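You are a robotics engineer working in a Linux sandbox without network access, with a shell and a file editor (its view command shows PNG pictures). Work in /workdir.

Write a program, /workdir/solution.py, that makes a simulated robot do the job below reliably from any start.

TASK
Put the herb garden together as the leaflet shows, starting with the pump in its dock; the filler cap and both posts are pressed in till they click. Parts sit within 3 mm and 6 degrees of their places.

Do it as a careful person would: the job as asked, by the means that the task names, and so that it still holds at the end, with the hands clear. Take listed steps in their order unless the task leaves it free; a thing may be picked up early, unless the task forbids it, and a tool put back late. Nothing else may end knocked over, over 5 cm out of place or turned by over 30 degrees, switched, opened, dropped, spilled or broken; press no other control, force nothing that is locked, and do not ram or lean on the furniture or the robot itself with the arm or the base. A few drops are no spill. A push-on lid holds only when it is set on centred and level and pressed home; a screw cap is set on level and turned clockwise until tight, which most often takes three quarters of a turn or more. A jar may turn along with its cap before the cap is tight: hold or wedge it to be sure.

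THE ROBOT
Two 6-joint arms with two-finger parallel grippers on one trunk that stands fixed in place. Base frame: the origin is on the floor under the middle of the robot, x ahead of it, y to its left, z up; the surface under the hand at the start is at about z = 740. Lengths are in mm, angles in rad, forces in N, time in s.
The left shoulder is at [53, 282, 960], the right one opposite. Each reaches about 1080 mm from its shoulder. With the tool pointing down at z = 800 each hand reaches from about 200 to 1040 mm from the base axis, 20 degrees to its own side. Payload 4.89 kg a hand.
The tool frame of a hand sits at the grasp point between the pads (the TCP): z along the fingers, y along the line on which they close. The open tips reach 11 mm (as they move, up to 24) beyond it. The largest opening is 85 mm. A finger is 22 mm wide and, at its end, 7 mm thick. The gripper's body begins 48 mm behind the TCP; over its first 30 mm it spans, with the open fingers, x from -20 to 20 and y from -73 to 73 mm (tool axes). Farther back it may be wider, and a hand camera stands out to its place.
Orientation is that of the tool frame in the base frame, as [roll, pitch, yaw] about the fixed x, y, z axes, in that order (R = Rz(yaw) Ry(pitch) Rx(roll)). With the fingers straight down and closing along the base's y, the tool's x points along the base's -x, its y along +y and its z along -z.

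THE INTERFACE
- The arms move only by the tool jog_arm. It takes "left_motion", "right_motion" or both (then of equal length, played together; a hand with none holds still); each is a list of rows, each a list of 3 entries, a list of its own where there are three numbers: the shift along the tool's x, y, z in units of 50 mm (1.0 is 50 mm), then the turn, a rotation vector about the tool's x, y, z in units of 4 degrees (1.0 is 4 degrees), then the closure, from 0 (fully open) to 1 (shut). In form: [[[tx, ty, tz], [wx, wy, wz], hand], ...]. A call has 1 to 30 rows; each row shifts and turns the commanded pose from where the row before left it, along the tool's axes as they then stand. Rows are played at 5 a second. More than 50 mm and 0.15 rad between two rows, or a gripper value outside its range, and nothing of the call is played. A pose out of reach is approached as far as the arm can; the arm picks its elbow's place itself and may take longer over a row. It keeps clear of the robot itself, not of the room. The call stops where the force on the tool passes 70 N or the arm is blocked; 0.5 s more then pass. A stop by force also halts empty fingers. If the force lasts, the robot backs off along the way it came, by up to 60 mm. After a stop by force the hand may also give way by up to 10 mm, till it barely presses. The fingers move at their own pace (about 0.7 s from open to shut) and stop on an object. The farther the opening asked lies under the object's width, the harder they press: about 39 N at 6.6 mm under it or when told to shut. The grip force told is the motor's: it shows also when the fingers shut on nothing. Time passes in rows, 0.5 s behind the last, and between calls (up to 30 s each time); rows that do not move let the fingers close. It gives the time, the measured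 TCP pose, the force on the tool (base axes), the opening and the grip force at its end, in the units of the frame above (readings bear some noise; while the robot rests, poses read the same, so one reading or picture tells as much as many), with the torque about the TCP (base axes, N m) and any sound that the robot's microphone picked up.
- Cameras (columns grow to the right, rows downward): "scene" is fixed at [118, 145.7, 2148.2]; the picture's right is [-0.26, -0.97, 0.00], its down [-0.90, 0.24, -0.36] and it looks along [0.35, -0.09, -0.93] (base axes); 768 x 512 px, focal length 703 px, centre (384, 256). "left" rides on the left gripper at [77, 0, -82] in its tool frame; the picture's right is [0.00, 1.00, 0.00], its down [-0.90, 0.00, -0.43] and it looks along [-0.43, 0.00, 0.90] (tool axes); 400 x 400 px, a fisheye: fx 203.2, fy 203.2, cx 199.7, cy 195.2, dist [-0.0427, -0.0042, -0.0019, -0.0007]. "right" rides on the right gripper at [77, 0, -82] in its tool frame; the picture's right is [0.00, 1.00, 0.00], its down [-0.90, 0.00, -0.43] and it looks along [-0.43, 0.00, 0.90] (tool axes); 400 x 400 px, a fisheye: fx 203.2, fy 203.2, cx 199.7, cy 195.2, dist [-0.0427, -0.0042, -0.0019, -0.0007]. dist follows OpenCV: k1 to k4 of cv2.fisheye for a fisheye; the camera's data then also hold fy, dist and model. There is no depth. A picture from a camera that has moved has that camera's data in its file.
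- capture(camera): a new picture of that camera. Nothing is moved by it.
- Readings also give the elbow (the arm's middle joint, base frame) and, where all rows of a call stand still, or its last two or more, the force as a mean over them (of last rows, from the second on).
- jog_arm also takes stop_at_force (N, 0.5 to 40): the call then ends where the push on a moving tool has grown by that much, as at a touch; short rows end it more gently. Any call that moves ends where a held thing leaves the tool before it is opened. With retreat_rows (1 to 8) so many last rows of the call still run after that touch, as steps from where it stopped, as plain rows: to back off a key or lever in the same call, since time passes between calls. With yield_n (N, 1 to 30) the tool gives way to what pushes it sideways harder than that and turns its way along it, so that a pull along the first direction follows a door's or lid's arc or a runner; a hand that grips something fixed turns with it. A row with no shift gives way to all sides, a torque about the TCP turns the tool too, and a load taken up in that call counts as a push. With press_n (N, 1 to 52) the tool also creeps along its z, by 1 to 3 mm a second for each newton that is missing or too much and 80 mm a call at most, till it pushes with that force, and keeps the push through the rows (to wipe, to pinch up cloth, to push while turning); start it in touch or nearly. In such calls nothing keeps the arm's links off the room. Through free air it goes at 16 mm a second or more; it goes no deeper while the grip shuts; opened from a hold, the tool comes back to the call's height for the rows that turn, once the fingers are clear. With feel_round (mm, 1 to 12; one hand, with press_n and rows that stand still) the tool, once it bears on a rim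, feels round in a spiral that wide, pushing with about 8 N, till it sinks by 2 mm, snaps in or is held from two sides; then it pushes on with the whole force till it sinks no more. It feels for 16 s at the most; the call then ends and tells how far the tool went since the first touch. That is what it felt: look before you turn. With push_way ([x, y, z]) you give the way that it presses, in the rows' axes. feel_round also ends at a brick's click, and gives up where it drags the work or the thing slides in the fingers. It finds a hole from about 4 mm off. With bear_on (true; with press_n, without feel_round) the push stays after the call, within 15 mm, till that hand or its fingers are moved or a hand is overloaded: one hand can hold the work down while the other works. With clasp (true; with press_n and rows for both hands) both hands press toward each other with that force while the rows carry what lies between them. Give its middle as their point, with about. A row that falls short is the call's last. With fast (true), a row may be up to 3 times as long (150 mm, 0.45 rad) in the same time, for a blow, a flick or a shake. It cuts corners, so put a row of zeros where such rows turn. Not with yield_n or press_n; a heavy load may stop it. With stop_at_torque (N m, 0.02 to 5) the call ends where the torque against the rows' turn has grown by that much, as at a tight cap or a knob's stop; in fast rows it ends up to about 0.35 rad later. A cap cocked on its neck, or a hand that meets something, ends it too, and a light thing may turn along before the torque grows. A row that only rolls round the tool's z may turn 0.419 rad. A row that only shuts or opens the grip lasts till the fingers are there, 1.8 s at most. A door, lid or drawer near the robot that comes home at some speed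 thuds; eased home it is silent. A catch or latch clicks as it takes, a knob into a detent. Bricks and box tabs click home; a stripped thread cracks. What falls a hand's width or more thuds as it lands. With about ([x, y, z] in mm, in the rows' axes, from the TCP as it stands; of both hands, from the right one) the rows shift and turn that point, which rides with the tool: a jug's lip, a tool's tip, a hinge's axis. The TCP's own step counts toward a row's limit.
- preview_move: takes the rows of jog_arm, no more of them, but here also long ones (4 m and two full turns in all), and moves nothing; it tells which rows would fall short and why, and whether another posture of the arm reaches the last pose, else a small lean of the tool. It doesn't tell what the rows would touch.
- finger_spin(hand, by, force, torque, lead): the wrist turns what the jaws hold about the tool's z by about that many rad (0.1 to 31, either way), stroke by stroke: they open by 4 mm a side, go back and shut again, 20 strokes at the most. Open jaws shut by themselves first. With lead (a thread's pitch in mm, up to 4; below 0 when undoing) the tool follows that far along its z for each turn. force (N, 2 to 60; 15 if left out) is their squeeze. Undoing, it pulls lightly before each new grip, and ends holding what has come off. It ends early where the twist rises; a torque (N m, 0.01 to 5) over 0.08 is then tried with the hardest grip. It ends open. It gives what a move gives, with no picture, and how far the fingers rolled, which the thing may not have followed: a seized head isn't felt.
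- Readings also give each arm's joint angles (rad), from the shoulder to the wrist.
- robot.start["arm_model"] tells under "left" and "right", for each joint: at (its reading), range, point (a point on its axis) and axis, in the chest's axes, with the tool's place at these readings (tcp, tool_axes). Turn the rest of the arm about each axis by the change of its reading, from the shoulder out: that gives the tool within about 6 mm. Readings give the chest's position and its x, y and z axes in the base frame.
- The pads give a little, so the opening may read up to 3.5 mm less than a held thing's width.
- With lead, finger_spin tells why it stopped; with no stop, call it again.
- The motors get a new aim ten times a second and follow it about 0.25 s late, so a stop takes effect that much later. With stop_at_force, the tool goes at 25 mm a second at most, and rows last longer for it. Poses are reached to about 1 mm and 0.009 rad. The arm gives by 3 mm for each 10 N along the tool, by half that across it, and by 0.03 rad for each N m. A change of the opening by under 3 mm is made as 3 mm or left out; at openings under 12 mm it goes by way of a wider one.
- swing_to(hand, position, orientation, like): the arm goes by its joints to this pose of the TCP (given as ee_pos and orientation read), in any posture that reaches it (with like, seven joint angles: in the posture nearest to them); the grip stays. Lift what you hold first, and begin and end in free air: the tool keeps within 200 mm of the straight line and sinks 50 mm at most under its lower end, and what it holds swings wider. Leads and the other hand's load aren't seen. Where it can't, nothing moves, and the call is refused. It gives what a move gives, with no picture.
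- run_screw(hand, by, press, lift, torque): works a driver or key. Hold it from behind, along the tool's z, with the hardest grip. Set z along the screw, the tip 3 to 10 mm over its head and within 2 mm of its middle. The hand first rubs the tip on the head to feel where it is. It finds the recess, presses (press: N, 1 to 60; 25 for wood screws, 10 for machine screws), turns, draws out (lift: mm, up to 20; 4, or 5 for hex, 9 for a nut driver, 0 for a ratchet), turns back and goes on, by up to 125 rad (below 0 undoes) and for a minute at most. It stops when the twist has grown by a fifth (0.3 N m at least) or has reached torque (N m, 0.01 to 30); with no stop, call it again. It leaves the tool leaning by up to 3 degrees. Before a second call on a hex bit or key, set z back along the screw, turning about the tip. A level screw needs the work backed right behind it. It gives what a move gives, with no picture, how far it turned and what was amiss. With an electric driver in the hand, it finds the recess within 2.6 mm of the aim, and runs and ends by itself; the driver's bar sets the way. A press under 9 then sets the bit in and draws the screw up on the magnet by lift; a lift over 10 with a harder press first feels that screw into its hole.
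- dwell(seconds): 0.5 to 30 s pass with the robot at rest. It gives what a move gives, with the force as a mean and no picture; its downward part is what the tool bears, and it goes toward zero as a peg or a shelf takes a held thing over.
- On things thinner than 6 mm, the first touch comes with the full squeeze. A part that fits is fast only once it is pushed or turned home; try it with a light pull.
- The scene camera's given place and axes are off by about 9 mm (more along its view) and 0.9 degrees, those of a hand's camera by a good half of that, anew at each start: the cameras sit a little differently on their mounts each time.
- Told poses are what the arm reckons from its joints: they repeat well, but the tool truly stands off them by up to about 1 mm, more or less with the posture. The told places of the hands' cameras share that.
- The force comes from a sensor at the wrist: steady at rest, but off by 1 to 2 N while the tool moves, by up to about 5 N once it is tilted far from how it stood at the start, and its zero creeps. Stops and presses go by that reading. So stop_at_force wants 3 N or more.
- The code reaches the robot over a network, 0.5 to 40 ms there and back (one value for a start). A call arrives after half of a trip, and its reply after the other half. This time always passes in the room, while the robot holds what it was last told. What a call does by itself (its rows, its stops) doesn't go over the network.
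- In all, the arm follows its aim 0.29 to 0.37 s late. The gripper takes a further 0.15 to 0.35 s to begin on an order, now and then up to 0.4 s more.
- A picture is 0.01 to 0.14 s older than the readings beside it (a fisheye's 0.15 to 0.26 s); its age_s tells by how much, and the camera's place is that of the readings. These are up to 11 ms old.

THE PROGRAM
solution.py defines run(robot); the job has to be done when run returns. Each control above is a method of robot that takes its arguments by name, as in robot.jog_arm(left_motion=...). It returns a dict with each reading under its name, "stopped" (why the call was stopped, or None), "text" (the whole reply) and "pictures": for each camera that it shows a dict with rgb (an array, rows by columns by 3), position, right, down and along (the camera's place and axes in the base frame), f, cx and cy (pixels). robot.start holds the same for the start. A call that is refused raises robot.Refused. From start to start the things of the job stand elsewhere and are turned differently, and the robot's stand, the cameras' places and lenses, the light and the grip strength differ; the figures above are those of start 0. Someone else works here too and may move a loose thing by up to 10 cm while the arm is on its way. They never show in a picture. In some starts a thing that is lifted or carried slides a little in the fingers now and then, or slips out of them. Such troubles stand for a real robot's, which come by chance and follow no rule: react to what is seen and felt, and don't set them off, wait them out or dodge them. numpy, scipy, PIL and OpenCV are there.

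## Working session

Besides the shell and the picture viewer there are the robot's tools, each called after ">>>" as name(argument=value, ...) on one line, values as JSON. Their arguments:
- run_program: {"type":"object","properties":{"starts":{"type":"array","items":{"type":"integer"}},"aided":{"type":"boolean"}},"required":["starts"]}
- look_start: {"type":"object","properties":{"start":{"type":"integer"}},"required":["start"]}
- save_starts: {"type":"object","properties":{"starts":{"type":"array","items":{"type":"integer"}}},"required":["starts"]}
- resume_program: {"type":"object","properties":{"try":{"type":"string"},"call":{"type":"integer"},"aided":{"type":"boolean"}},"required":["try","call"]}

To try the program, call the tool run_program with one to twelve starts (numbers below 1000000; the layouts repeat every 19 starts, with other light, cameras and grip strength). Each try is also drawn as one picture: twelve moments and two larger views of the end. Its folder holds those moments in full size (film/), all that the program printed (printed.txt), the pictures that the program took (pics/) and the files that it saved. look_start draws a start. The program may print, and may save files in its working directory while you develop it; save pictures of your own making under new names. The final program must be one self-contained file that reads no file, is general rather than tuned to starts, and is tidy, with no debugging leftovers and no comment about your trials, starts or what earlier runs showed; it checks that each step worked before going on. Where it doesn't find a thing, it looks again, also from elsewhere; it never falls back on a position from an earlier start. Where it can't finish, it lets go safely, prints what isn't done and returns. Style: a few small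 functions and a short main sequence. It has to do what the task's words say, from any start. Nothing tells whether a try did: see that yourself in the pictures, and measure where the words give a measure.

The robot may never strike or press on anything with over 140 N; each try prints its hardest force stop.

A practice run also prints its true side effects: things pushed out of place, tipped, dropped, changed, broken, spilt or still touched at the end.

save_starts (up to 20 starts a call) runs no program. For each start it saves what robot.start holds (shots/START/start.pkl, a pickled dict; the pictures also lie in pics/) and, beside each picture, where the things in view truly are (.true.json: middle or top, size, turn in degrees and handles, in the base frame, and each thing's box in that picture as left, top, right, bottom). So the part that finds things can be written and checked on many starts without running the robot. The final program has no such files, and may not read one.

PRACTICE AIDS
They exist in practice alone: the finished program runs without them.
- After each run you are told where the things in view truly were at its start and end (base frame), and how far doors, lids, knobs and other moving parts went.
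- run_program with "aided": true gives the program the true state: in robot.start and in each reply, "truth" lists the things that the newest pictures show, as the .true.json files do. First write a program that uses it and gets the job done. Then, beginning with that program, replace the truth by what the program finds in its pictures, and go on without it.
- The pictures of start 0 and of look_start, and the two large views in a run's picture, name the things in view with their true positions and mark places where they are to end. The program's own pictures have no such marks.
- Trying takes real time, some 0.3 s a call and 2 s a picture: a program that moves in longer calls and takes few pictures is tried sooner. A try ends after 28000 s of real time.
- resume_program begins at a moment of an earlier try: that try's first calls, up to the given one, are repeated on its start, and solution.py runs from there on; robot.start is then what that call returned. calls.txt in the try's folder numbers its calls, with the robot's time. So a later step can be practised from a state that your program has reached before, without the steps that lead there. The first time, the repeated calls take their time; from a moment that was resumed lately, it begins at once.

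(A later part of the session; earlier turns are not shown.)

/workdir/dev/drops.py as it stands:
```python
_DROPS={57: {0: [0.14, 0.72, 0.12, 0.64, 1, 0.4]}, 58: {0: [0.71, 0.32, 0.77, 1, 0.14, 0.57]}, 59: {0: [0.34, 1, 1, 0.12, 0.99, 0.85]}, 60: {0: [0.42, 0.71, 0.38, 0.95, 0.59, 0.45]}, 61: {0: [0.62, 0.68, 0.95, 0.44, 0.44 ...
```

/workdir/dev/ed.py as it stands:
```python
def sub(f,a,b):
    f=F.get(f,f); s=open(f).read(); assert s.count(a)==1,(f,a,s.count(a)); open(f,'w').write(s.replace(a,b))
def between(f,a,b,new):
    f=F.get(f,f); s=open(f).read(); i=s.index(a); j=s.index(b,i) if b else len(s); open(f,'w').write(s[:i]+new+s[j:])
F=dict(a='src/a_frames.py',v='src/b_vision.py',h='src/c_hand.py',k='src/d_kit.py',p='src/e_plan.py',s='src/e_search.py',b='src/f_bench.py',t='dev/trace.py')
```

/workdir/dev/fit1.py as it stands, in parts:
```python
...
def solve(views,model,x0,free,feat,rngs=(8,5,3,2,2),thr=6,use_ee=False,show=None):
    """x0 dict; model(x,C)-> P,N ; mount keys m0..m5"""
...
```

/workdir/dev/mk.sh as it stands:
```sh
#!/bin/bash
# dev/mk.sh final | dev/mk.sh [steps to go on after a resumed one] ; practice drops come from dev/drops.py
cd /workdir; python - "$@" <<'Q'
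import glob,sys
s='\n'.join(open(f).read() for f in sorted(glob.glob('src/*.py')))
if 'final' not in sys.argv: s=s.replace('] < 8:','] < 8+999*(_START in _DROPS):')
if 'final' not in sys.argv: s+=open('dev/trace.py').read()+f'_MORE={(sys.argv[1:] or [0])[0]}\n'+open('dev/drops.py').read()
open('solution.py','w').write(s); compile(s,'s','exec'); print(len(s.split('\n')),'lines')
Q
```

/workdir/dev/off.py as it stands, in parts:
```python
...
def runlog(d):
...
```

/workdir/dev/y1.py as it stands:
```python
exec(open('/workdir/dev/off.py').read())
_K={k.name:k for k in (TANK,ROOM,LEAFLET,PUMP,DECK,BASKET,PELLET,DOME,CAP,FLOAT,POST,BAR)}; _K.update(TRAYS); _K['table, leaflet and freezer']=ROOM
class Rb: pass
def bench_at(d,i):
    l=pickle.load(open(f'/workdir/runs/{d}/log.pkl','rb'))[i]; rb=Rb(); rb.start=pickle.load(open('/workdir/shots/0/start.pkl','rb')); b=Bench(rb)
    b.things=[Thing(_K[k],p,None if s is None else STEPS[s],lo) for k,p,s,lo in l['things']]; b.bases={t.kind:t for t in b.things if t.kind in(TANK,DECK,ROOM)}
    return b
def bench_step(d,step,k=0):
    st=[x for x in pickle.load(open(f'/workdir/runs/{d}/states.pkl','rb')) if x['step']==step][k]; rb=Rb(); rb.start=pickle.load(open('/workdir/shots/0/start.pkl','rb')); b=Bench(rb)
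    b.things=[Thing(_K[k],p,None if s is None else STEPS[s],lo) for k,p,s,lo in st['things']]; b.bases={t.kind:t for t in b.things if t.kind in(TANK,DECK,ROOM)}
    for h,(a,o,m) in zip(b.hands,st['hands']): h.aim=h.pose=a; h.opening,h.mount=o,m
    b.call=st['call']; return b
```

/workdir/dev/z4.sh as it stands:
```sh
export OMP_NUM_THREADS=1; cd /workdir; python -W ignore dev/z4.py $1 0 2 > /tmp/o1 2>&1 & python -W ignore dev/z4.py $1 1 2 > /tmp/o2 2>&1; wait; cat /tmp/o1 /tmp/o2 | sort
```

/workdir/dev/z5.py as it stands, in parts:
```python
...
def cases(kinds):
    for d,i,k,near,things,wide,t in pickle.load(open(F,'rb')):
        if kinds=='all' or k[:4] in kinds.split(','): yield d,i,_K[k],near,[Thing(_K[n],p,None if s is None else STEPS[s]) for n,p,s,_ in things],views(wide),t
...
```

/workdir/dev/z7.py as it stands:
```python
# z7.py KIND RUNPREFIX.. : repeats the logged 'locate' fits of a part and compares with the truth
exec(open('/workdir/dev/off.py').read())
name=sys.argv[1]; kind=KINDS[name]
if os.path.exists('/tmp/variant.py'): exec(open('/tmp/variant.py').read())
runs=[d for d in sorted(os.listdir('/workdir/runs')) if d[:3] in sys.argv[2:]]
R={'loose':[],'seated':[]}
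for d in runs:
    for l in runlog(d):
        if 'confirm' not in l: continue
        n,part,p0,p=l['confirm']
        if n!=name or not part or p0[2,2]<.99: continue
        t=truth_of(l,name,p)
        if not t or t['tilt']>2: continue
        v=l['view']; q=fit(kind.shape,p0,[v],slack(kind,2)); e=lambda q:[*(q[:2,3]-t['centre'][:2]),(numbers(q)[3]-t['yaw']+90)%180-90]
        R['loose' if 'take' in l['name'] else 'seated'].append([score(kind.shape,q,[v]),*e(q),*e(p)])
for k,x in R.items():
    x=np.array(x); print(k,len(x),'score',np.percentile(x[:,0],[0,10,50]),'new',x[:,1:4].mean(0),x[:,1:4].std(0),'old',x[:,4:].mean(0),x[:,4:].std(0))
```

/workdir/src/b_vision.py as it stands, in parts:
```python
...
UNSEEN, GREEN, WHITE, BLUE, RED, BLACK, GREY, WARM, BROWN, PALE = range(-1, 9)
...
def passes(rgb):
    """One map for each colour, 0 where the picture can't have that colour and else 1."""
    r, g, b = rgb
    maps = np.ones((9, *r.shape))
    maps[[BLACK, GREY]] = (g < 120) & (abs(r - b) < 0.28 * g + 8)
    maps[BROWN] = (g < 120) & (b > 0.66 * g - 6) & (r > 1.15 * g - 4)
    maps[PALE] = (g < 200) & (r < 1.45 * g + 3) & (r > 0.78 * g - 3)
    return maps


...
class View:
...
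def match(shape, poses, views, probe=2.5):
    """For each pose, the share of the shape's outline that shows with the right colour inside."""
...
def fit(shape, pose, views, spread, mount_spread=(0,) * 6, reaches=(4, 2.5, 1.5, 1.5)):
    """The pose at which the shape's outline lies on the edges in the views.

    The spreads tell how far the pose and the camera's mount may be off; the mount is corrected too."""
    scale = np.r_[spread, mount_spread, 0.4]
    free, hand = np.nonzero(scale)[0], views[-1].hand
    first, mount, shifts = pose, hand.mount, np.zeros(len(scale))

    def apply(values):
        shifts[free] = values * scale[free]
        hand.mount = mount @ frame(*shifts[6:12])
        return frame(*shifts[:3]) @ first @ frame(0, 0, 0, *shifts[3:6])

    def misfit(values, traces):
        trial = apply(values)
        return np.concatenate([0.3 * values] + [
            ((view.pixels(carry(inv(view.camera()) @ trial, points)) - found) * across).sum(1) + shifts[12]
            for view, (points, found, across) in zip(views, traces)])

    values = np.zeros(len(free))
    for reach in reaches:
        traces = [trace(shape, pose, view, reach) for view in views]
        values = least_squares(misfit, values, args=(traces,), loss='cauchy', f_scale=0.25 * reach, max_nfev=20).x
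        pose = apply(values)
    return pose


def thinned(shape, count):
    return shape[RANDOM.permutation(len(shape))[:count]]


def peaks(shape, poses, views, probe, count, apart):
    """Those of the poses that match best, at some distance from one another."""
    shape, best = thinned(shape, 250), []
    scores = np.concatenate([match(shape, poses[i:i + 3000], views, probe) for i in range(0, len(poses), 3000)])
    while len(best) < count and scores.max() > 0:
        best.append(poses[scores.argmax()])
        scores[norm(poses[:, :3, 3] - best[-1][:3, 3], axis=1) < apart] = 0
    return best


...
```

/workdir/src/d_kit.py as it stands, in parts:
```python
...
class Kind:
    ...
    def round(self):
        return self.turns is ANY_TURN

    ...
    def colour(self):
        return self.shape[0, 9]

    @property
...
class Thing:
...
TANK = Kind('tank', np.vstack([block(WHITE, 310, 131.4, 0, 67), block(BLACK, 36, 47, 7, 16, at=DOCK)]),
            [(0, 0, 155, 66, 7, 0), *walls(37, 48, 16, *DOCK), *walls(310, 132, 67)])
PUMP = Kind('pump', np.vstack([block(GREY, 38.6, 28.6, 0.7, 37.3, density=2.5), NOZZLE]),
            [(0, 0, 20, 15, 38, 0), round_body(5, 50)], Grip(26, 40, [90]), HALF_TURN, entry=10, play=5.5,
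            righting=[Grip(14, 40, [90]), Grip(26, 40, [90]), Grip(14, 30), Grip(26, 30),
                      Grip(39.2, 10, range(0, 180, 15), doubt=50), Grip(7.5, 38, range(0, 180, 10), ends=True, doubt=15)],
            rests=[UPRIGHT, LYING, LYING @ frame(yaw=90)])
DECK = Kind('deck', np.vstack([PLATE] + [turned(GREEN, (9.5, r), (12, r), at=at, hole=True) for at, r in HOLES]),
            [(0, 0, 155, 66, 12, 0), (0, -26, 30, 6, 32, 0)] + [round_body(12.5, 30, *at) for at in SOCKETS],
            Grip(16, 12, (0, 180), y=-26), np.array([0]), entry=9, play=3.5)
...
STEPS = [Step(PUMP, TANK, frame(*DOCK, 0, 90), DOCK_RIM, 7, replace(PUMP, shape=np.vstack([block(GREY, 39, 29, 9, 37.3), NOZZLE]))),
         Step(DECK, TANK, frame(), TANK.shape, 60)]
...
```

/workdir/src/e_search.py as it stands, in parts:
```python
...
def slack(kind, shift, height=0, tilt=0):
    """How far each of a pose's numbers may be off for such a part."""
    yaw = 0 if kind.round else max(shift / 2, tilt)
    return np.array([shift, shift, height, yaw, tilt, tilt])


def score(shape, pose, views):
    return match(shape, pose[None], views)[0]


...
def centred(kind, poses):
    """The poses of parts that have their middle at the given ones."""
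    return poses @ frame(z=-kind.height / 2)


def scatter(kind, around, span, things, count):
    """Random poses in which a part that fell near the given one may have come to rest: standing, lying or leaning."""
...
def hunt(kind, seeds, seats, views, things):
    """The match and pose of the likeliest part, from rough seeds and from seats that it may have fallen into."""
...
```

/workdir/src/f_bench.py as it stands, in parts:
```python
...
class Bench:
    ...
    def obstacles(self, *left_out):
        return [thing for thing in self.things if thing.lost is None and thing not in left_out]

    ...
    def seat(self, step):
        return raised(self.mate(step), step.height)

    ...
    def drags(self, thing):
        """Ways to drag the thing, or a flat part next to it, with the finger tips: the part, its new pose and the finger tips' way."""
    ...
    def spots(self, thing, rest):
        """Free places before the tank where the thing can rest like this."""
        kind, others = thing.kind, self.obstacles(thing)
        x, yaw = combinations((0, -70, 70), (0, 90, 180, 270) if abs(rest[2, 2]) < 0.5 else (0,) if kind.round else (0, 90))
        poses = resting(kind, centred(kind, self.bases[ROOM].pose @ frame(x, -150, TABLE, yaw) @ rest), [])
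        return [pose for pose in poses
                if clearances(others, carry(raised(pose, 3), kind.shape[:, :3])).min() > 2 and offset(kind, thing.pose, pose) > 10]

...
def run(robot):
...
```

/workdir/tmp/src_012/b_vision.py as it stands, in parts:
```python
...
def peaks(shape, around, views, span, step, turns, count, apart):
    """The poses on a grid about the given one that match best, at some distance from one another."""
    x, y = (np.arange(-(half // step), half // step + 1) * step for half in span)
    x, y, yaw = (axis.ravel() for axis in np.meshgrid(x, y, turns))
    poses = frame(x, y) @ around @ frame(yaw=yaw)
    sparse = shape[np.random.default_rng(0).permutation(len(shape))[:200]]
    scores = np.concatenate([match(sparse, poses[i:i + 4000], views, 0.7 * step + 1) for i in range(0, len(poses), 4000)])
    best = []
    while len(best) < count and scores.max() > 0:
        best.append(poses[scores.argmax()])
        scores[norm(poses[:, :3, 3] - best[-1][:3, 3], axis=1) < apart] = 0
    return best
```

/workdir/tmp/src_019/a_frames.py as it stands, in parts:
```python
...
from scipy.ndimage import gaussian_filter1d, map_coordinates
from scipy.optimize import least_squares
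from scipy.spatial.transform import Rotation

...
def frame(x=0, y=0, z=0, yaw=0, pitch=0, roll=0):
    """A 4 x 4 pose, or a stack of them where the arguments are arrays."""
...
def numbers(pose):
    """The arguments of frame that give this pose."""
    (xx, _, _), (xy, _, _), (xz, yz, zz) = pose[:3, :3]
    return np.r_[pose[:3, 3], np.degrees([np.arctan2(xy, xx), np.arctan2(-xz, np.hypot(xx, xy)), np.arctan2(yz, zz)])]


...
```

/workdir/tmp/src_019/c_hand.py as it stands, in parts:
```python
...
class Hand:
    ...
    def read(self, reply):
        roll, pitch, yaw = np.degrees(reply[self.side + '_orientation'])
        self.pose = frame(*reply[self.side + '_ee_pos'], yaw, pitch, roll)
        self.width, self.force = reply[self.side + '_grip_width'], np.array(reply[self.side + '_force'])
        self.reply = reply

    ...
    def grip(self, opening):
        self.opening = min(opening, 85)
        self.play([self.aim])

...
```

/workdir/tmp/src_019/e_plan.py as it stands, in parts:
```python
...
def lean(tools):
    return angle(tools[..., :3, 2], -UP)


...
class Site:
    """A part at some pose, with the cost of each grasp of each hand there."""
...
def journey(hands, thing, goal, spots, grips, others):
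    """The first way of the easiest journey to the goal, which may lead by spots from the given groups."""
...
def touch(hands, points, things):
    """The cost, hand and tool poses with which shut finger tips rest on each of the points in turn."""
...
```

```bash
cd /workdir && export OMP_NUM_THREADS=1 && python - <<'E'
exec(open('dev/ed.py').read())
sub('k',"        return self.shape[0, 9]\n","        return BLACK if self.shape[0, 9] == GREY else self.shape[0, 9]\n")
E
cat > /tmp/s.py <<'E'
exec(open('/workdir/dev/y1.py').read())
for d,i,c,n in (('019_start60',105,(711,-46,770),(0,36,-178)),('019_start61',102,(763,-236,769),(44,0,141)),('019_start62',30,(906,-141,765),(153,9,105))):
    b=bench_at(d,i); t=[x for x in b.things if x.kind is PUMP][0]; t.lost=None; t.pose=centred(PUMP,frame(*c,*n)); t0=time.time()
    goal=b.seat(STEPS[0]); o=b.obstacles(t); spots=[b.spots(t,r) for r in PUMP.rests]
    w=journey(b.hands,t,goal,spots,[PUMP.grip,*PUMP.righting],o); print(d,w.cost,w.hand and (w.hand.side,w.grip.width,lean(t.pose@w.grasp)),time.time()-t0)
    for part,pose,pts in b.drags(t):
        cost,hand,tools=touch(b.hands,pts,b.obstacles(part,t)); print('  drag',(pose-part.pose)[:3,3],pts[0],round(cost),round(Site(b.hands,Thing(PUMP,pose),[PUMP.grip,*PUMP.righting],o).least))
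E
python -W ignore /tmp/s.py
```

```text
019_start60 1000 None 0.36138319969177246
  drag [ 1.78 29.95  0.  ] [711.   -46.   795.09] 6 26
  drag [ 3.56 59.89  0.  ] [711.   -46.   795.09] 5 14
  drag [ 5.93 99.82  0.  ] [711.   -46.   795.09] 5 14
019_start61 1000 None 0.35288262367248535
  drag [ 0.52 30.    0.  ] [ 763.   -236.    791.31] 1 1000
  drag [ 1.05 59.99  0.  ] [ 763.   -236.    791.31] 1 1000
  drag [ 1.75 99.98  0.  ] [ 763.   -236.    791.31] 1 46
019_start62 92.732452747338 ('right', 40, np.float64(10.285618126647135)) 3.7792153358459473
  drag [14.73 26.14  0.  ] [ 906.   -141.    783.13] 5 31
  drag [-8.07 28.89  0.  ] [ 906.   -141.    783.13] 4 29
  drag [-26.14  14.73   0.  ] [ 906.   -141.    783.13] 4 38
  drag [-28.89  -8.07   0.  ] [ 906.   -141.    783.13] 4 38
  drag [-14.73 -26.14   0.  ] [ 906.   -141.    783.13] 4 35
  drag [ 26.14 -14.73   0.  ] [ 906.   -141.    783.13] 9 43
  drag [-16.13  57.79   0.  ] [ 906.   -141.    783.13] 4 37
  drag [-26.89  96.32   0.  ] [ 906.   -141.    783.13] 4 36
```

```bash
cd /workdir; for r in 012 013 014 015 016 018 019; do for d in runs/${r}_*; do echo "$d: $(grep -hE '^Looking again.*slipped' $d/trace.txt 2>/dev/null| awk '{print $5}' | tr '\n' ' ')"; done; done; cat dev/mkdrops.py; cat dev/dr.py
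```

```text
runs/012_start0: 
runs/012_start3: 
runs/012_start4: 
runs/012_start9: 
runs/013_start0: 
runs/013_start2: 
runs/013_start3: 
runs/013_start5: 
runs/014_start0: pump basket basket pellet pellet 
runs/014_start12: 
runs/014_start2: 
runs/014_start5: deck 
runs/014_start7: 
runs/014_start9: pump 
runs/015_start1: pump 
runs/015_start12: 
runs/015_start2: 
runs/015_start5: 
runs/015_start6: 
runs/015_start7: 
runs/016_start38: basket 
runs/016_start41: deck dome float float post 
runs/016_start42: 
runs/016_start46: deck pellet dome dome filler light light 
runs/016_start48: 
runs/016_start53: filler 
runs/018_start190: 
runs/018_start193: 
runs/018_start198: 
runs/018_start200: pump pump pellet dome light 
runs/018_start203: pump pellet 
runs/018_start205: pump deck pellet 
runs/018_start207: 
runs/018_start208: 
runs/019_start57: pump pump pump 
runs/019_start58: 
runs/019_start59: 
runs/019_start60: 
runs/019_start61: pump pump 
runs/019_start62: 
import sys,random
# mkdrops.py STEPxN,STEPxN.. start... : random practice drops; the try ends after the last step named
D={}
for s in map(int,sys.argv[2:]):
    r=random.Random(s); D[s]={int(a.split('x')[0]):[round(r.uniform(.1,1.15) ,2) for _ in range(int(a.split('x')[1]))] for a in sys.argv[1].split(',')}
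    D[s]={k:[min(x,1) for x in v] for k,v in D[s].items()}
open('/workdir/dev/drops.py','w').write(f'_DROPS={D}\n'); print(D)
import sys,re,glob
# dr.py RUN : one line per troubled step with finds, takes and troubles
for d in [g for a in sys.argv[1:] for g in sorted(glob.glob(f'/workdir/runs/{a}' if 'start' in a else f'/workdir/runs/{a}_*'))]:
    print('==',d.split('/')[-1]); cur=None; items=[]; pic=0; nf=0
    def flush():
        if any(i.startswith('!') and i[1:5] not in ('OPEN','real') for i in items): print(f'{cur}:',' '.join(items)[:2500].replace('h h','hh').replace('h h','hh').replace('!DROP','\n   DROP'))
    for l in open(d+'/trace.txt'):
        m=re.search(r' pic (\d+)',l); pic=m[1] if m else pic
        if l.startswith('STEP'):
            s=' '.join(l.split()[1:3])
            if s!=cur: flush(); cur=s; items=[]
        elif l.startswith('TROUBLE'):
            t=re.sub(r'^TROUBLE \w+ (the )?','',l.strip()) if 'SKIP' not in l else 'SKIP'
            items.append('!DROP' if 'practice' in t else '!'+t[:60]+';')
        elif l.startswith('FIND'):
            m=re.match(r'FIND (.*?) \[(.*?)\] tilt (\d+) m([\d.]+) (true-est \[(.*?)\] tilt (\d+))?',l)
            e=f" e{sum(float(x)**2 for x in m[6].split())**.5:.0f}/{m[7]}°" if m[5] else ''
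            items.append(f"F{nf}({m[1][:4]} {','.join(str(round(float(x))) for x in m[2].split())} {m[3]}° m{m[4]}{e})"); nf+=1
        elif l.startswith('TAKE'): w=l.split(); items.append(f'{w[-5][0]}{w[-3]}{w[-6]}')
        elif l.startswith('HUNT'): items.append('h')
        elif l.startswith('FREE'): items.append(l.strip())
        elif l.startswith('INSTALL'): items.append('OK')
        elif l.startswith(('Traceback','OPEN','real')): items.append('!'+l.strip()[:40])
    flush()
```

```bash
cd /workdir && export OMP_NUM_THREADS=1 && tail -qn1 runs/018_*/trace.txt; python - <<'E'
exec(open('dev/ed.py').read())
sub('v',"""        values = least_squares(misfit, values, args=(traces,), loss='cauchy', f_scale=0.25 * reach, max_nfev=20).x
        pose = apply(values)
""","""        errors, step = misfit(values, traces), np.zeros(len(free))
        slopes = np.array([misfit(values + 0.01 * axis, traces) - errors for axis in np.eye(len(free))]) / 0.01
        for _ in range(25):
            weighted = slopes / (1 + ((errors + step @ slopes) / (0.25 * reach)) ** 2)
            step = -np.linalg.solve(weighted @ slopes.T, weighted @ errors)
        values += step
        pose = apply(values)
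""")
sub('a',"from scipy.optimize import least_squares\n","")
sub('v',"""    shape, best = thinned(shape, 250), []
    scores = np.concatenate([match(shape, poses[i:i + 3000], views, probe) for i in range(0, len(poses), 3000)])
""","""    best = []
    for points, kept in ((thinned(shape, 70), max(3000, len(poses) // 8)), (thinned(shape, 350), len(poses))):
        scores = np.concatenate([match(points, poses[i:i + 1000], views, probe) for i in range(0, len(poses), 1000)])
        order = np.argsort(-scores)[:kept]
        poses, scores = poses[order], scores[order]
""")
E
cat > /tmp/s.py <<'E'
import sys; sys.argv=['x','none']; __name__='z'
exec(open('/workdir/dev/z5.py').read())
import cProfile,pstats
for d,i,kind,near,o,vs,t in cases('pell'):
    cProfile.run("print(hunt(kind,scatter(kind,near,50,o,60000),[],vs,o)[0])",'/tmp/prof'); pstats.Stats('/tmp/prof').sort_stats('cumtime').print_stats(18); break
E
python -W ignore /tmp/s.py | cut -c1-150 | tail -30
```

```text
real 705.4718444347382 cpu 128.042231185
real 594.1941249370575 cpu 82.406376257
real 630.4605555534363 cpu 87.378252087
real 931.1779751777649 cpu 224.410486725
real 821.0024967193604 cpu 178.374934296
real 1557.9036645889282 cpu 693.11656568
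real 554.4188840389252 cpu 58.797568559
real 683.1588439941406 cpu 112.436157929
0.9446279784567688
Sat Dec 26 10:19:36 2026    /tmp/prof

         957482 function calls (957474 primitive calls) in 10.596 seconds

   Ordered by: cumulative time
   List reduced from 250 to 18 due to restriction <18>

   ncalls  tottime  percall  cumtime  percall filename:lineno(function)
        1    0.000    0.000   10.596   10.596 {built-in method builtins.exec}
        1    0.002    0.002   10.595   10.595 <string>:1(<module>)
        1    0.000    0.000    9.688    9.688 /workdir/src/e_search.py:117(hunt)
      369    0.686    0.002    8.388    0.023 /workdir/src/b_vision.py:138(match)
        2    0.000    0.000    6.114    3.057 /workdir/src/e_search.py:119(rated)
       30    0.001    0.000    5.960    0.199 /workdir/src/e_search.py:101(refine)
       30    0.025    0.001    4.961    0.165 /workdir/src/b_vision.py:216(climb)
     1479    1.286    0.001    3.968    0.003 /workdir/src/b_vision.py:107(outline)
        1    0.004    0.004    3.566    3.566 /workdir/src/b_vision.py:203(peaks)
     2586    0.016    0.000    1.798    0.001 /workdir/src/b_vision.py:28(sample)
     1479    0.312    0.000    1.763    0.001 /workdir/src/b_vision.py:99(hidden)
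    19137    1.683    0.000    1.683    0.000 {method 'reduce' of 'numpy.ufunc' objects}
     2586    1.498    0.001    1.498    0.001 {built-in method scipy.ndimage._nd_image.geometric_transform}
     7440    1.435    0.000    1.455    0.000 /workdir/src/a_frames.py:37(carry)
     4440    0.680    0.000    1.410    0.000 /workdir/src/b_vision.py:79(pixels)
        1    0.019    0.019    0.906    0.906 /workdir/src/e_search.py:68(scatter)
```

```bash
cd /workdir && export OMP_NUM_THREADS=1 && (for k in dome basket "light bar"; do python -W ignore dev/z7.py "$k" 018; done > /tmp/o3 & cat > /tmp/s.py <<'E'
exec(open('/workdir/dev/y1.py').read())
for d in sorted(os.listdir('/workdir/runs')):
    if d[:3] not in('018','019'): continue
    L=runlog(d); out=d
    for side,kind in (('left',DECK),('right',TANK)):
        ids=[i for i,l in enumerate(L) if 'calibrate' in l['name'] and l['side']==side][:4]; vs=[L[i]['view'] for i in ids]; h=vs[0].hand
        old=L[ids[-1]+1]['mount']; h.mount=L[ids[0]]['mount']; p=[p for n,p,*_ in L[ids[0]]['things'] if n==kind.name][0]
        q=fit(kind.shape,p,vs,slack(kind,8),(6,6,10,.6,.6,.6),(14,9,6,4,2.5,1.5,1.5)); out+=f' {numbers(inv(old)@h.mount)} {score(kind.shape,q,vs):.2f}'
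    print(out)
E
python -W ignore /tmp/s.py; wait; cat /tmp/o3); time bash dev/z4.sh all
```

```text
018_start190 [ 0.    0.02  0.    0.01 -0.    0.  ] 0.95 [-0.16  0.11 -0.05 -0.03  0.05  0.03] 0.64
018_start193 [-0.01  0.08 -0.08  0.03 -0.    0.01] 0.93 [ 0.01  0.02 -0.06 -0.02  0.    0.01] 0.60
018_start198 [ 0.02 -0.03  0.06 -0.   -0.   -0.  ] 0.94 [-0.29 -0.18  0.04  0.26  0.   -0.02] 0.60
018_start200 [ 0.01 -0.04  0.03  0.   -0.   -0.01] 0.95 [-0.06 -0.05 -0.08  0.06 -0.01 -0.01] 0.64
018_start203 [-0.    0.01 -0.01  0.01 -0.    0.  ] 0.93 [ 0.02 -0.17 -0.13 -0.02 -0.   -0.04] 0.60
018_start205 [ 0.01  0.07 -0.05  0.01 -0.    0.01] 0.93 [ 0.05  0.04 -0.02 -0.08  0.01  0.  ] 0.64
018_start207 [-0.01 -0.    0.   -0.    0.   -0.  ] 0.93 [-0.11 -0.23 -0.04  0.15 -0.01 -0.04] 0.66
018_start208 [ 0.   -0.04  0.02 -0.    0.   -0.01] 0.94 [-0.   -0.04 -0.    0.02 -0.01 -0.01] 0.61
019_start57 [-0.01  0.07 -0.    0.01 -0.    0.01] 0.91 [ 0.03  0.11  0.01  0.05 -0.01  0.02] 0.63
019_start58 [-0.    0.01 -0.    0.    0.    0.  ] 0.95 [-0.09 -0.09 -0.05  0.07 -0.   -0.02] 0.62
019_start59 [-0.04  0.07 -0.01  0.01  0.01  0.01] 0.94 [ 0.07  0.04 -0.14 -0.21  0.03  0.01] 0.65
019_start60 [ 0.01  0.04 -0.02  0.01 -0.    0.01] 0.94 [-0.    0.01  0.03 -0.    0.    0.  ] 0.64
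019_start61 [ 0.02 -0.02 -0.01 -0.   -0.   -0.01] 0.91 [-0.03 -0.03 -0.04 -0.04  0.02 -0.02] 0.64
019_start62 [ 0.02  0.06 -0.01  0.02 -0.01  0.01] 0.92 [-0.05 -0.1  -0.09 -0.04  0.02 -0.02] 0.59
loose 30 score [0.46 0.88 0.95] new [-0.14 -0.22 10.82] [ 1.15  1.82 67.02] old [-0.18 -0.33 10.82] [ 1.12  1.98 67.02]
loose 32 score [0.86 0.89 0.97] new [ 0.33 -0.04 10.25] [ 0.56  0.41 66.52] old [ 0.33 -0.04 10.25] [ 0.56  0.41 66.52]
seated 32 score [0.81 0.84 0.92] new [0.15 0.11 9.71] [ 0.61  0.38 66.27] old [0.15 0.11 9.71] [ 0.61  0.38 66.27]
loose 9 score [0.98 0.98 0.99] new [-0.33  0.01  0.01] [0.34 0.45 0.39] old [-0.92 -0.06  0.02] [0.59 0.47 0.39]
seated 7 score [0.96 0.96 0.97] new [0.03 0.12 0.05] [0.39 0.78 0.23] old [-0.07  0.13  0.04] [0.33 0.8  0.22]
Still running in the background as job /tmp/bash_jobs.1000/13085c4a001f (pid 8527).Traceback (most recent call last):
  File "/workdir/dev/z7.py", line 17, in <module>
    x=np.array(x); print(k,len(x),'score',np.percentile(x[:,0],[0,10,50]),'new',x[:,1:4].mean(0),x[:,1:4].std(0),'old',x[:,4:].mean(0),x[:,4:].std(0))
                                                        ~^^^^^
IndexError: too many indices for array: array is 1-dimensional, but 2 were indexed
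```

```bash
cd /workdir && tail -n +20 /tmp/bash_jobs.1000/13085c4a001f/stdout; tail -4 /tmp/bash_jobs.1000/13085c4a001f/stderr
```

```text
015_start1 27 pump [870.0, -141.0, 774.0] 68 -> 0.74 err 4 tilt 90
015_start1 45 pump [870.0, -141.0, 774.0] 68 -> 0.76 err 4 tilt 90
015_start5 72 float stick [858.0, 38.0, 808.0] 0 -> 0.41 err 48 tilt 160
016_start38 132 dome [773.0, 19.0, 838.0] 15 -> 0.62 err 5 tilt 74
016_start48 118 dome [871.0, -148.0, 830.0] 0 -> 0.00 err 99 tilt 0
016_start48 130 dome [871.0, -148.0, 830.0] 0 -> 0.00 err 99 tilt 0
016_start48 151 dome [871.0, -148.0, 830.0] 0 -> 0.00 err 99 tilt 0
017_start1 12 pump [867.0, -140.0, 774.0] 70 -> 0.74 err 4 tilt 90
017_start1 33 pump [861.0, -141.0, 767.0] 90 -> 0.76 err 5 tilt 90
018_start200 24 pump [708.0, -14.0, 760.0] 90 -> 0.86 err 5 tilt 90
bad 5 of 59 [1.84 1.11 0.86]
bad 5 of 60 [1.87 1.96 0.85]

real	11m9.047s
user	21m46.999s
sys	0m2.108s
```

```bash
cd /workdir && export OMP_NUM_THREADS=1 && python - <<'E'
exec(open('dev/ed.py').read())
sub('v',"maps[[BLACK, GREY]] =","maps[GREY] =")
E
python dev/mkdrops.py 1x1,3x1,5x1,7x1,9x1,11x1,13x1,14x1,15x1,17x1,18x1 63 64 65 66 67 68 && dev/mk.sh && python -c "import solution"
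```

```text
{63: {1: [0.57], 3: [0.41], 5: [1], 7: [0.61], 9: [0.19], 11: [0.89], 13: [0.18], 14: [0.31], 15: [0.18], 17: [0.76], 18: [0.98]}, 64: {1: [0.6], 3: [0.76], 5: [0.52], 7: [1], 9: [0.12], 11: [1], 13: [0.84], 14: [0.94], 15: [0.94], 17: [0.31], 18: [0.96]}, 65: {1: [0.54], 3: [0.4], 5: [0.99], 7: [0.57], 9: [0.66], 11: [0.68], 13: [0.46], 14: [0.77], 15: [1], 17: [0.18], 18: [0.69]}, 66: {1: [0.17], 3: [0.56], 5: [0.36], 7: [0.57], 9: [0.37], 11: [1.0], 13: [0.69], 14: [0.88], 15: [1], 17: [0.62], 18: [0.59]}, 67: {1: [0.18], 3: [0.9], 5: [1], 7: [0.54], 9: [1], 11: [0.55], 13: [0.75], 14: [1], 15: [0.31], 17: [0.14], 18: [0.29]}, 68: {1: [0.88], 3: [1], 5: [0.88], 7: [1], 9: [0.22], 11: [0.71], 13: [0.55], 14: [0.38], 15: [1.0], 17: [0.45], 18: [1]}}
1460 lines
Traceback (most recent call last):
  File "<string>", line 1, in <module>
    import solution
  File "/workdir/solution.py", line 1320, in <module>
    _LOG=[]; _SCENES=[]; _STATES=[]; _TXT=open('trace.txt','w'); _B=[]; _START=int(__import__('re').search(r'start(\d+)',os.getcwd())[1])
                                                                                   ~~~~~~~~~~~~~~~~~~~~~~~~~~~~~~~~~~~~~~~~~~~~~~~~~~^^^
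TypeError: 'NoneType' object is not subscriptable
```

```bash
cd /workdir && rm -rf trace.txt __pycache__; cp -r src tmp/src_020
```

```text
(no output)
```

>>> run_program(starts=[63,64,65,66,67,68], aided=true)

```text
start 63: the program ran to its end; ended at 2714 s after 833 calls; force stops 0; side effects: none; picture: runs/020_start63/film.png
truly, at the start (base frame, mm): water pump middle [724.0, 414.0, 769.0], turned 5.0 degrees; grow deck middle [868.0, 253.0, 760.0], turned 5.0 degrees; grow basket middle [738.0, -264.0, 768.0], turned 132.0 degrees; peat pellet middle [711.0, -334.0, 771.0], turned 153.0 degrees; sprout dome middle [726.0, -449.0, 761.0], turned 143.0 degrees; grow basket middle [813.0, -270.0, 768.0], turned -86.0 degrees; peat pellet middle [820.0, -357.0, 771.0], turned -86.0 degrees; sprout dome middle [827.0, -445.0, 761.0], turned -86.0 degrees; grow basket middle [893.0, -263.0, 768.0], turned -86.0 degrees; peat pellet middle [867.0, -332.0, 771.0], turned -64.0 degrees; sprout dome middle [907.0, -439.0, 761.0], turned -86.0 degrees; grow basket middle [972.0, -245.0, 768.0], turned -40.0 degrees; peat pellet middle [931.0, -382.0, 771.0], turned -118.0 degrees; sprout dome middle [987.0, -433.0, 761.0], turned -86.0 degrees; float stick middle [864.0, 425.0, 784.0], turned -85.0 degrees; light bar middle [858.0, 372.0, 752.0], turned 5.0 degrees
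truly, at the end (base frame, mm): grow deck middle [896.0, -14.0, 816.0], turned -90.0 degrees; grow basket middle [918.0, 70.0, 801.0], turned 149.0 degrees; peat pellet middle [919.0, 69.0, 807.0], turned -168.0 degrees; sprout dome middle [918.0, 70.0, 833.0], turned -157.0 degrees; grow basket middle [918.0, 15.0, 801.0], turned -26.0 degrees; peat pellet middle [917.0, 17.0, 807.0], turned 145.0 degrees; sprout dome middle [886.0, -393.0, 762.0], turned 164.0 degrees; grow basket middle [918.0, -43.0, 801.0], turned 7.0 degrees; peat pellet middle [920.0, -44.0, 807.0], turned -56.0 degrees; sprout dome middle [914.0, -441.0, 761.0], turned -87.0 degrees; grow basket middle [918.0, -97.0, 801.0], turned 4.0 degrees; peat pellet middle [916.0, -98.0, 807.0], turned 39.0 degrees; sprout dome middle [990.0, -430.0, 761.0], turned -84.0 degrees; float stick middle [864.0, 425.0, 784.0], turned -85.0 degrees; light bar middle [858.0, 372.0, 752.0], turned 5.0 degrees; filler cap middle [796.0, 420.0, 756.0], turned -85.0 degrees
EXC k.py", line 53, in _answer
Refused: row 1 steps farther than a row can; nothing moved

start 64: the program ran to its end; ended at 2722 s after 815 calls; force stops 0; side effects: none; picture: runs/020_start64/film.png
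truly, at the start (base frame, mm): water pump middle [612.0, 311.0, 769.0], turned 9.0 degrees; grow deck middle [766.0, 160.0, 760.0], turned 9.0 degrees; grow basket middle [608.0, -319.0, 768.0], turned 114.0 degrees; peat pellet middle [632.0, -390.0, 771.0], turned 40.0 degrees; sprout dome middle [640.0, -529.0, 761.0], turned -90.0 degrees; grow basket middle [714.0, -347.0, 768.0], turned -138.0 degrees; peat pellet middle [750.0, -440.0, 771.0], turned -159.0 degrees; sprout dome middle [720.0, -529.0, 761.0], turned -90.0 degrees; grow basket middle [800.0, -375.0, 768.0], turned -73.0 degrees; peat pellet middle [835.0, -476.0, 771.0], turned 107.0 degrees; sprout dome middle [800.0, -529.0, 761.0], turned -90.0 degrees; grow basket middle [895.0, -348.0, 768.0], turned -15.0 degrees; peat pellet middle [889.0, -471.0, 771.0], turned 27.0 degrees; sprout dome middle [880.0, -529.0, 761.0], turned -90.0 degrees; float stick middle [777.0, 329.0, 784.0], turned -77.0 degrees; light bar middle [748.0, 277.0, 752.0], turned 9.0 degrees
truly, at the end (base frame, mm): grow deck middle [795.0, -113.0, 816.0], turned -90.0 degrees; grow basket middle [817.0, -30.0, 801.0], turned 174.0 degrees; peat pellet middle [818.0, -30.0, 807.0], turned 117.0 degrees; sprout dome middle [817.0, -29.0, 833.0], turned -1.0 degrees; grow basket middle [818.0, -85.0, 801.0], turned -85.0 degrees; peat pellet middle [818.0, -83.0, 807.0], turned -87.0 degrees; sprout dome middle [818.0, -85.0, 833.0], turned -14.0 degrees; grow basket middle [818.0, -141.0, 801.0], turned -23.0 degrees; peat pellet middle [818.0, -141.0, 807.0], turned 47.0 degrees; sprout dome middle [817.0, -141.0, 833.0], turned -92.0 degrees; grow basket middle [817.0, -197.0, 801.0], turned 60.0 degrees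; peat pellet middle [817.0, -195.0, 807.0], turned -126.0 degrees; sprout dome middle [825.0, -514.0, 766.0], turned -11.0 degrees; float stick middle [777.0, 329.0, 784.0], turned -77.0 degrees; light bar middle [748.0, 277.0, 752.0], turned 9.0 degrees; filler cap middle [683.0, 321.0, 756.0], turned -81.0 degrees
EXC k.py", line 53, in _answer
Refused: row 1 steps farther than a row can; nothing moved

start 65: the program ran to its end; ended at 3528 s after 1076 calls; force stops 0; side effects: none; picture: runs/020_start65/film.png
truly, at the start (base frame, mm): water pump middle [680.0, 424.0, 769.0], turned 0.0 degrees; grow deck middle [810.0, 252.0, 760.0], turned 0.0 degrees; grow basket middle [697.0, -234.0, 768.0], turned 114.0 degrees; peat pellet middle [625.0, -275.0, 767.0], turned -102.0 degrees; sprout dome middle [688.0, -402.0, 761.0], turned 99.0 degrees; grow basket middle [780.0, -220.0, 768.0], turned 165.0 degrees; peat pellet middle [784.0, -361.0, 771.0], turned -138.0 degrees; sprout dome middle [778.0, -448.0, 761.0], turned -6.0 degrees; grow basket middle [850.0, -253.0, 768.0], turned -90.0 degrees; peat pellet middle [885.0, -311.0, 771.0], turned 18.0 degrees; sprout dome middle [853.0, -414.0, 761.0], turned -18.0 degrees; grow basket middle [930.0, -253.0, 768.0], turned -90.0 degrees; peat pellet middle [939.0, -303.0, 771.0], turned 103.0 degrees; sprout dome middle [944.0, -417.0, 761.0], turned 116.0 degrees; float stick middle [820.0, 424.0, 784.0], turned -90.0 degrees; light bar middle [810.0, 371.0, 752.0], turned 0.0 degrees
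truly, at the end (base frame, mm): grow deck middle [845.0, -13.0, 816.0], turned -90.0 degrees; grow basket middle [868.0, 71.0, 801.0], turned 148.0 degrees; peat pellet middle [867.0, 71.0, 807.0], turned -52.0 degrees; sprout dome middle [868.0, 71.0, 833.0], turned 147.0 degrees; grow basket middle [868.0, 14.0, 801.0], turned 107.0 degrees; peat pellet middle [867.0, 15.0, 807.0], turned -5.0 degrees; sprout dome middle [867.0, 14.0, 833.0], turned 111.0 degrees; grow basket middle [867.0, -42.0, 801.0], turned -29.0 degrees; peat pellet middle [867.0, -42.0, 807.0], turned 57.0 degrees; sprout dome middle [867.0, -42.0, 833.0], turned 119.0 degrees; grow basket middle [868.0, -97.0, 801.0], turned 17.0 degrees; peat pellet middle [834.0, -188.0, 752.0], turned 86.0 degrees; sprout dome middle [944.0, -417.0, 761.0], turned 116.0 degrees; float stick middle [810.0, 87.0, 808.0], turned -103.0 degrees; light bar middle [868.0, -13.0, 971.0], turned -90.0 degrees; filler cap middle [809.0, -113.0, 819.0], turned 158.0 degrees

start 66: the program ran to its end; ended at 4856 s after 1343 calls; force stops 0; side effects: none; picture: runs/020_start66/film.png
truly, at the start (base frame, mm): water pump middle [612.0, 373.0, 769.0], turned 3.0 degrees; grow deck middle [750.0, 208.0, 760.0], turned 3.0 degrees; grow basket middle [631.0, -343.0, 768.0], turned -98.0 degrees; peat pellet middle [659.0, -429.0, 771.0], turned -80.0 degrees; sprout dome middle [640.0, -479.0, 761.0], turned -90.0 degrees; grow basket middle [720.0, -303.0, 768.0], turned -90.0 degrees; peat pellet middle [720.0, -363.0, 771.0], turned 107.0 degrees; sprout dome middle [717.0, -451.0, 761.0], turned 95.0 degrees; grow basket middle [815.0, -300.0, 768.0], turned 109.0 degrees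; peat pellet middle [797.0, -423.0, 771.0], turned -4.0 degrees; sprout dome middle [800.0, -479.0, 761.0], turned -90.0 degrees; grow basket middle [900.0, -323.0, 768.0], turned 175.0 degrees; peat pellet middle [880.0, -391.0, 771.0], turned -90.0 degrees; sprout dome middle [866.0, -506.0, 761.0], turned -108.0 degrees; float stick middle [745.0, 401.0, 784.0], turned -165.0 degrees; light bar middle [744.0, 327.0, 752.0], turned 3.0 degrees
truly, at the end (base frame, mm): grow deck middle [795.0, -63.0, 816.0], turned -90.0 degrees; grow basket middle [817.0, 20.0, 801.0], turned -50.0 degrees; peat pellet middle [817.0, 20.0, 807.0], turned -2.0 degrees; sprout dome middle [818.0, 20.0, 833.0], turned -13.0 degrees; grow basket middle [817.0, -35.0, 801.0], turned -5.0 degrees; peat pellet middle [817.0, -147.0, 807.0], turned -53.0 degrees; sprout dome middle [817.0, -35.0, 833.0], turned 121.0 degrees; grow basket middle [817.0, -92.0, 801.0], turned 49.0 degrees; peat pellet middle [817.0, -36.0, 807.0], turned 57.0 degrees; sprout dome middle [816.0, -92.0, 833.0], turned 99.0 degrees; grow basket middle [816.0, -148.0, 801.0], turned -72.0 degrees; peat pellet middle [817.0, -92.0, 807.0], turned -28.0 degrees; sprout dome middle [816.0, -147.0, 833.0], turned 19.0 degrees; float stick middle [790.0, 37.0, 823.0], turned 18.0 degrees; light bar middle [792.0, 157.0, 769.0], turned -1.0 degrees; filler cap middle [759.0, -163.0, 819.0], turned 175.0 degrees

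start 67: the program ran to its end; ended at 3001 s after 930 calls; force stops 0; side effects: none; picture: runs/020_start67/film.png
truly, at the start (base frame, mm): water pump middle [672.0, 419.0, 769.0], turned 4.0 degrees; grow deck middle [815.0, 257.0, 760.0], turned 4.0 degrees; grow basket middle [727.0, -290.0, 768.0], turned 93.0 degrees; peat pellet middle [731.0, -343.0, 771.0], turned 63.0 degrees; sprout dome middle [688.0, -423.0, 761.0], turned 147.0 degrees; grow basket middle [794.0, -229.0, 768.0], turned -111.0 degrees; peat pellet middle [797.0, -322.0, 771.0], turned -122.0 degrees; sprout dome middle [789.0, -435.0, 761.0], turned -89.0 degrees; grow basket middle [866.0, -257.0, 768.0], turned -89.0 degrees; peat pellet middle [844.0, -464.0, 771.0], turned 102.0 degrees; sprout dome middle [874.0, -401.0, 761.0], turned 23.0 degrees; grow basket middle [946.0, -256.0, 768.0], turned -89.0 degrees; peat pellet middle [946.0, -312.0, 771.0], turned -94.0 degrees; sprout dome middle [949.0, -431.0, 761.0], turned -89.0 degrees; float stick middle [832.0, 448.0, 784.0], turned 47.0 degrees; light bar middle [806.0, 376.0, 752.0], turned 4.0 degrees
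truly, at the end (base frame, mm): grow deck middle [845.0, -14.0, 816.0], turned -90.0 degrees; grow basket middle [868.0, 69.0, 801.0], turned -176.0 degrees; peat pellet middle [867.0, 69.0, 807.0], turned 104.0 degrees; sprout dome middle [868.0, 69.0, 833.0], turned -151.0 degrees; grow basket middle [867.0, 14.0, 801.0], turned -33.0 degrees; peat pellet middle [867.0, 12.0, 807.0], turned -21.0 degrees; sprout dome middle [867.0, 15.0, 833.0], turned -66.0 degrees; grow basket middle [867.0, -43.0, 801.0], turned -39.0 degrees; peat pellet middle [868.0, -43.0, 807.0], turned -117.0 degrees; sprout dome middle [867.0, -42.0, 833.0], turned 136.0 degrees; grow basket middle [867.0, -98.0, 801.0], turned -44.0 degrees; peat pellet middle [866.0, -96.0, 807.0], turned -47.0 degrees; sprout dome middle [867.0, -98.0, 833.0], turned -117.0 degrees; float stick middle [809.0, 86.0, 808.0], turned -24.0 degrees; light bar middle [868.0, -15.0, 971.0], turned -90.0 degrees; filler cap middle [809.0, -114.0, 819.0], turned -124.0 degrees

start 68: the program did not end by itself; ended at 24475 s after 10554 calls; force stops 5, the hardest at 104 N; side effects: garden dome1 on the floor; picture: runs/020_start68/film.png
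truly, at the start (base frame, mm): water pump middle [575.0, 507.0, 769.0], turned -3.0 degrees; grow deck middle [695.0, 328.0, 760.0], turned -3.0 degrees; grow basket middle [605.0, -241.0, 768.0], turned -161.0 degrees; peat pellet middle [563.0, -319.0, 771.0], turned 122.0 degrees; sprout dome middle [597.0, -390.0, 761.0], turned -86.0 degrees; grow basket middle [678.0, -184.0, 768.0], turned -54.0 degrees; peat pellet middle [750.0, -267.0, 771.0], turned -43.0 degrees; sprout dome middle [676.0, -384.0, 761.0], turned -86.0 degrees; grow basket middle [744.0, -203.0, 768.0], turned -86.0 degrees; peat pellet middle [718.0, -322.0, 771.0], turned -103.0 degrees; sprout dome middle [756.0, -379.0, 761.0], turned -86.0 degrees; grow basket middle [823.0, -197.0, 768.0], turned -86.0 degrees; peat pellet middle [682.0, -269.0, 771.0], turned 10.0 degrees; sprout dome middle [836.0, -373.0, 761.0], turned -86.0 degrees; float stick middle [691.0, 499.0, 784.0], turned -112.0 degrees; light bar middle [702.0, 447.0, 752.0], turned -3.0 degrees
truly, at the end (base frame, mm): water pump middle [803.0, -73.0, 772.0], turned -136.0 degrees; grow deck middle [727.0, -129.0, 804.0], turned -37.0 degrees; grow basket middle [774.0, -35.0, 765.0], turned 117.0 degrees; peat pellet middle [779.0, -30.0, 764.0], turned 126.0 degrees; sprout dome middle [656.0, 2.0, 764.0], turned -94.0 degrees; grow basket middle [621.0, -133.0, 758.0], turned -155.0 degrees; peat pellet middle [759.0, -292.0, 771.0], turned -49.0 degrees; grow basket middle [757.0, -134.0, 826.0], turned -38.0 degrees; peat pellet middle [753.0, -139.0, 828.0], turned -159.0 degrees; sprout dome middle [706.0, -206.0, 761.0], turned -42.0 degrees; grow basket middle [738.0, -254.0, 762.0], turned -88.0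 degrees; sprout dome middle [838.0, -403.0, 761.0], turned -88.0 degrees; float stick middle [635.0, -87.0, 767.0], turned -97.0 degrees; light bar middle [817.0, 109.0, 748.0], turned -51.0 degrees; filler cap middle [790.0, -213.0, 788.0], turned -81.0 degrees; light post middle [804.0, -240.0, 886.0], turned -96.0 degrees
```

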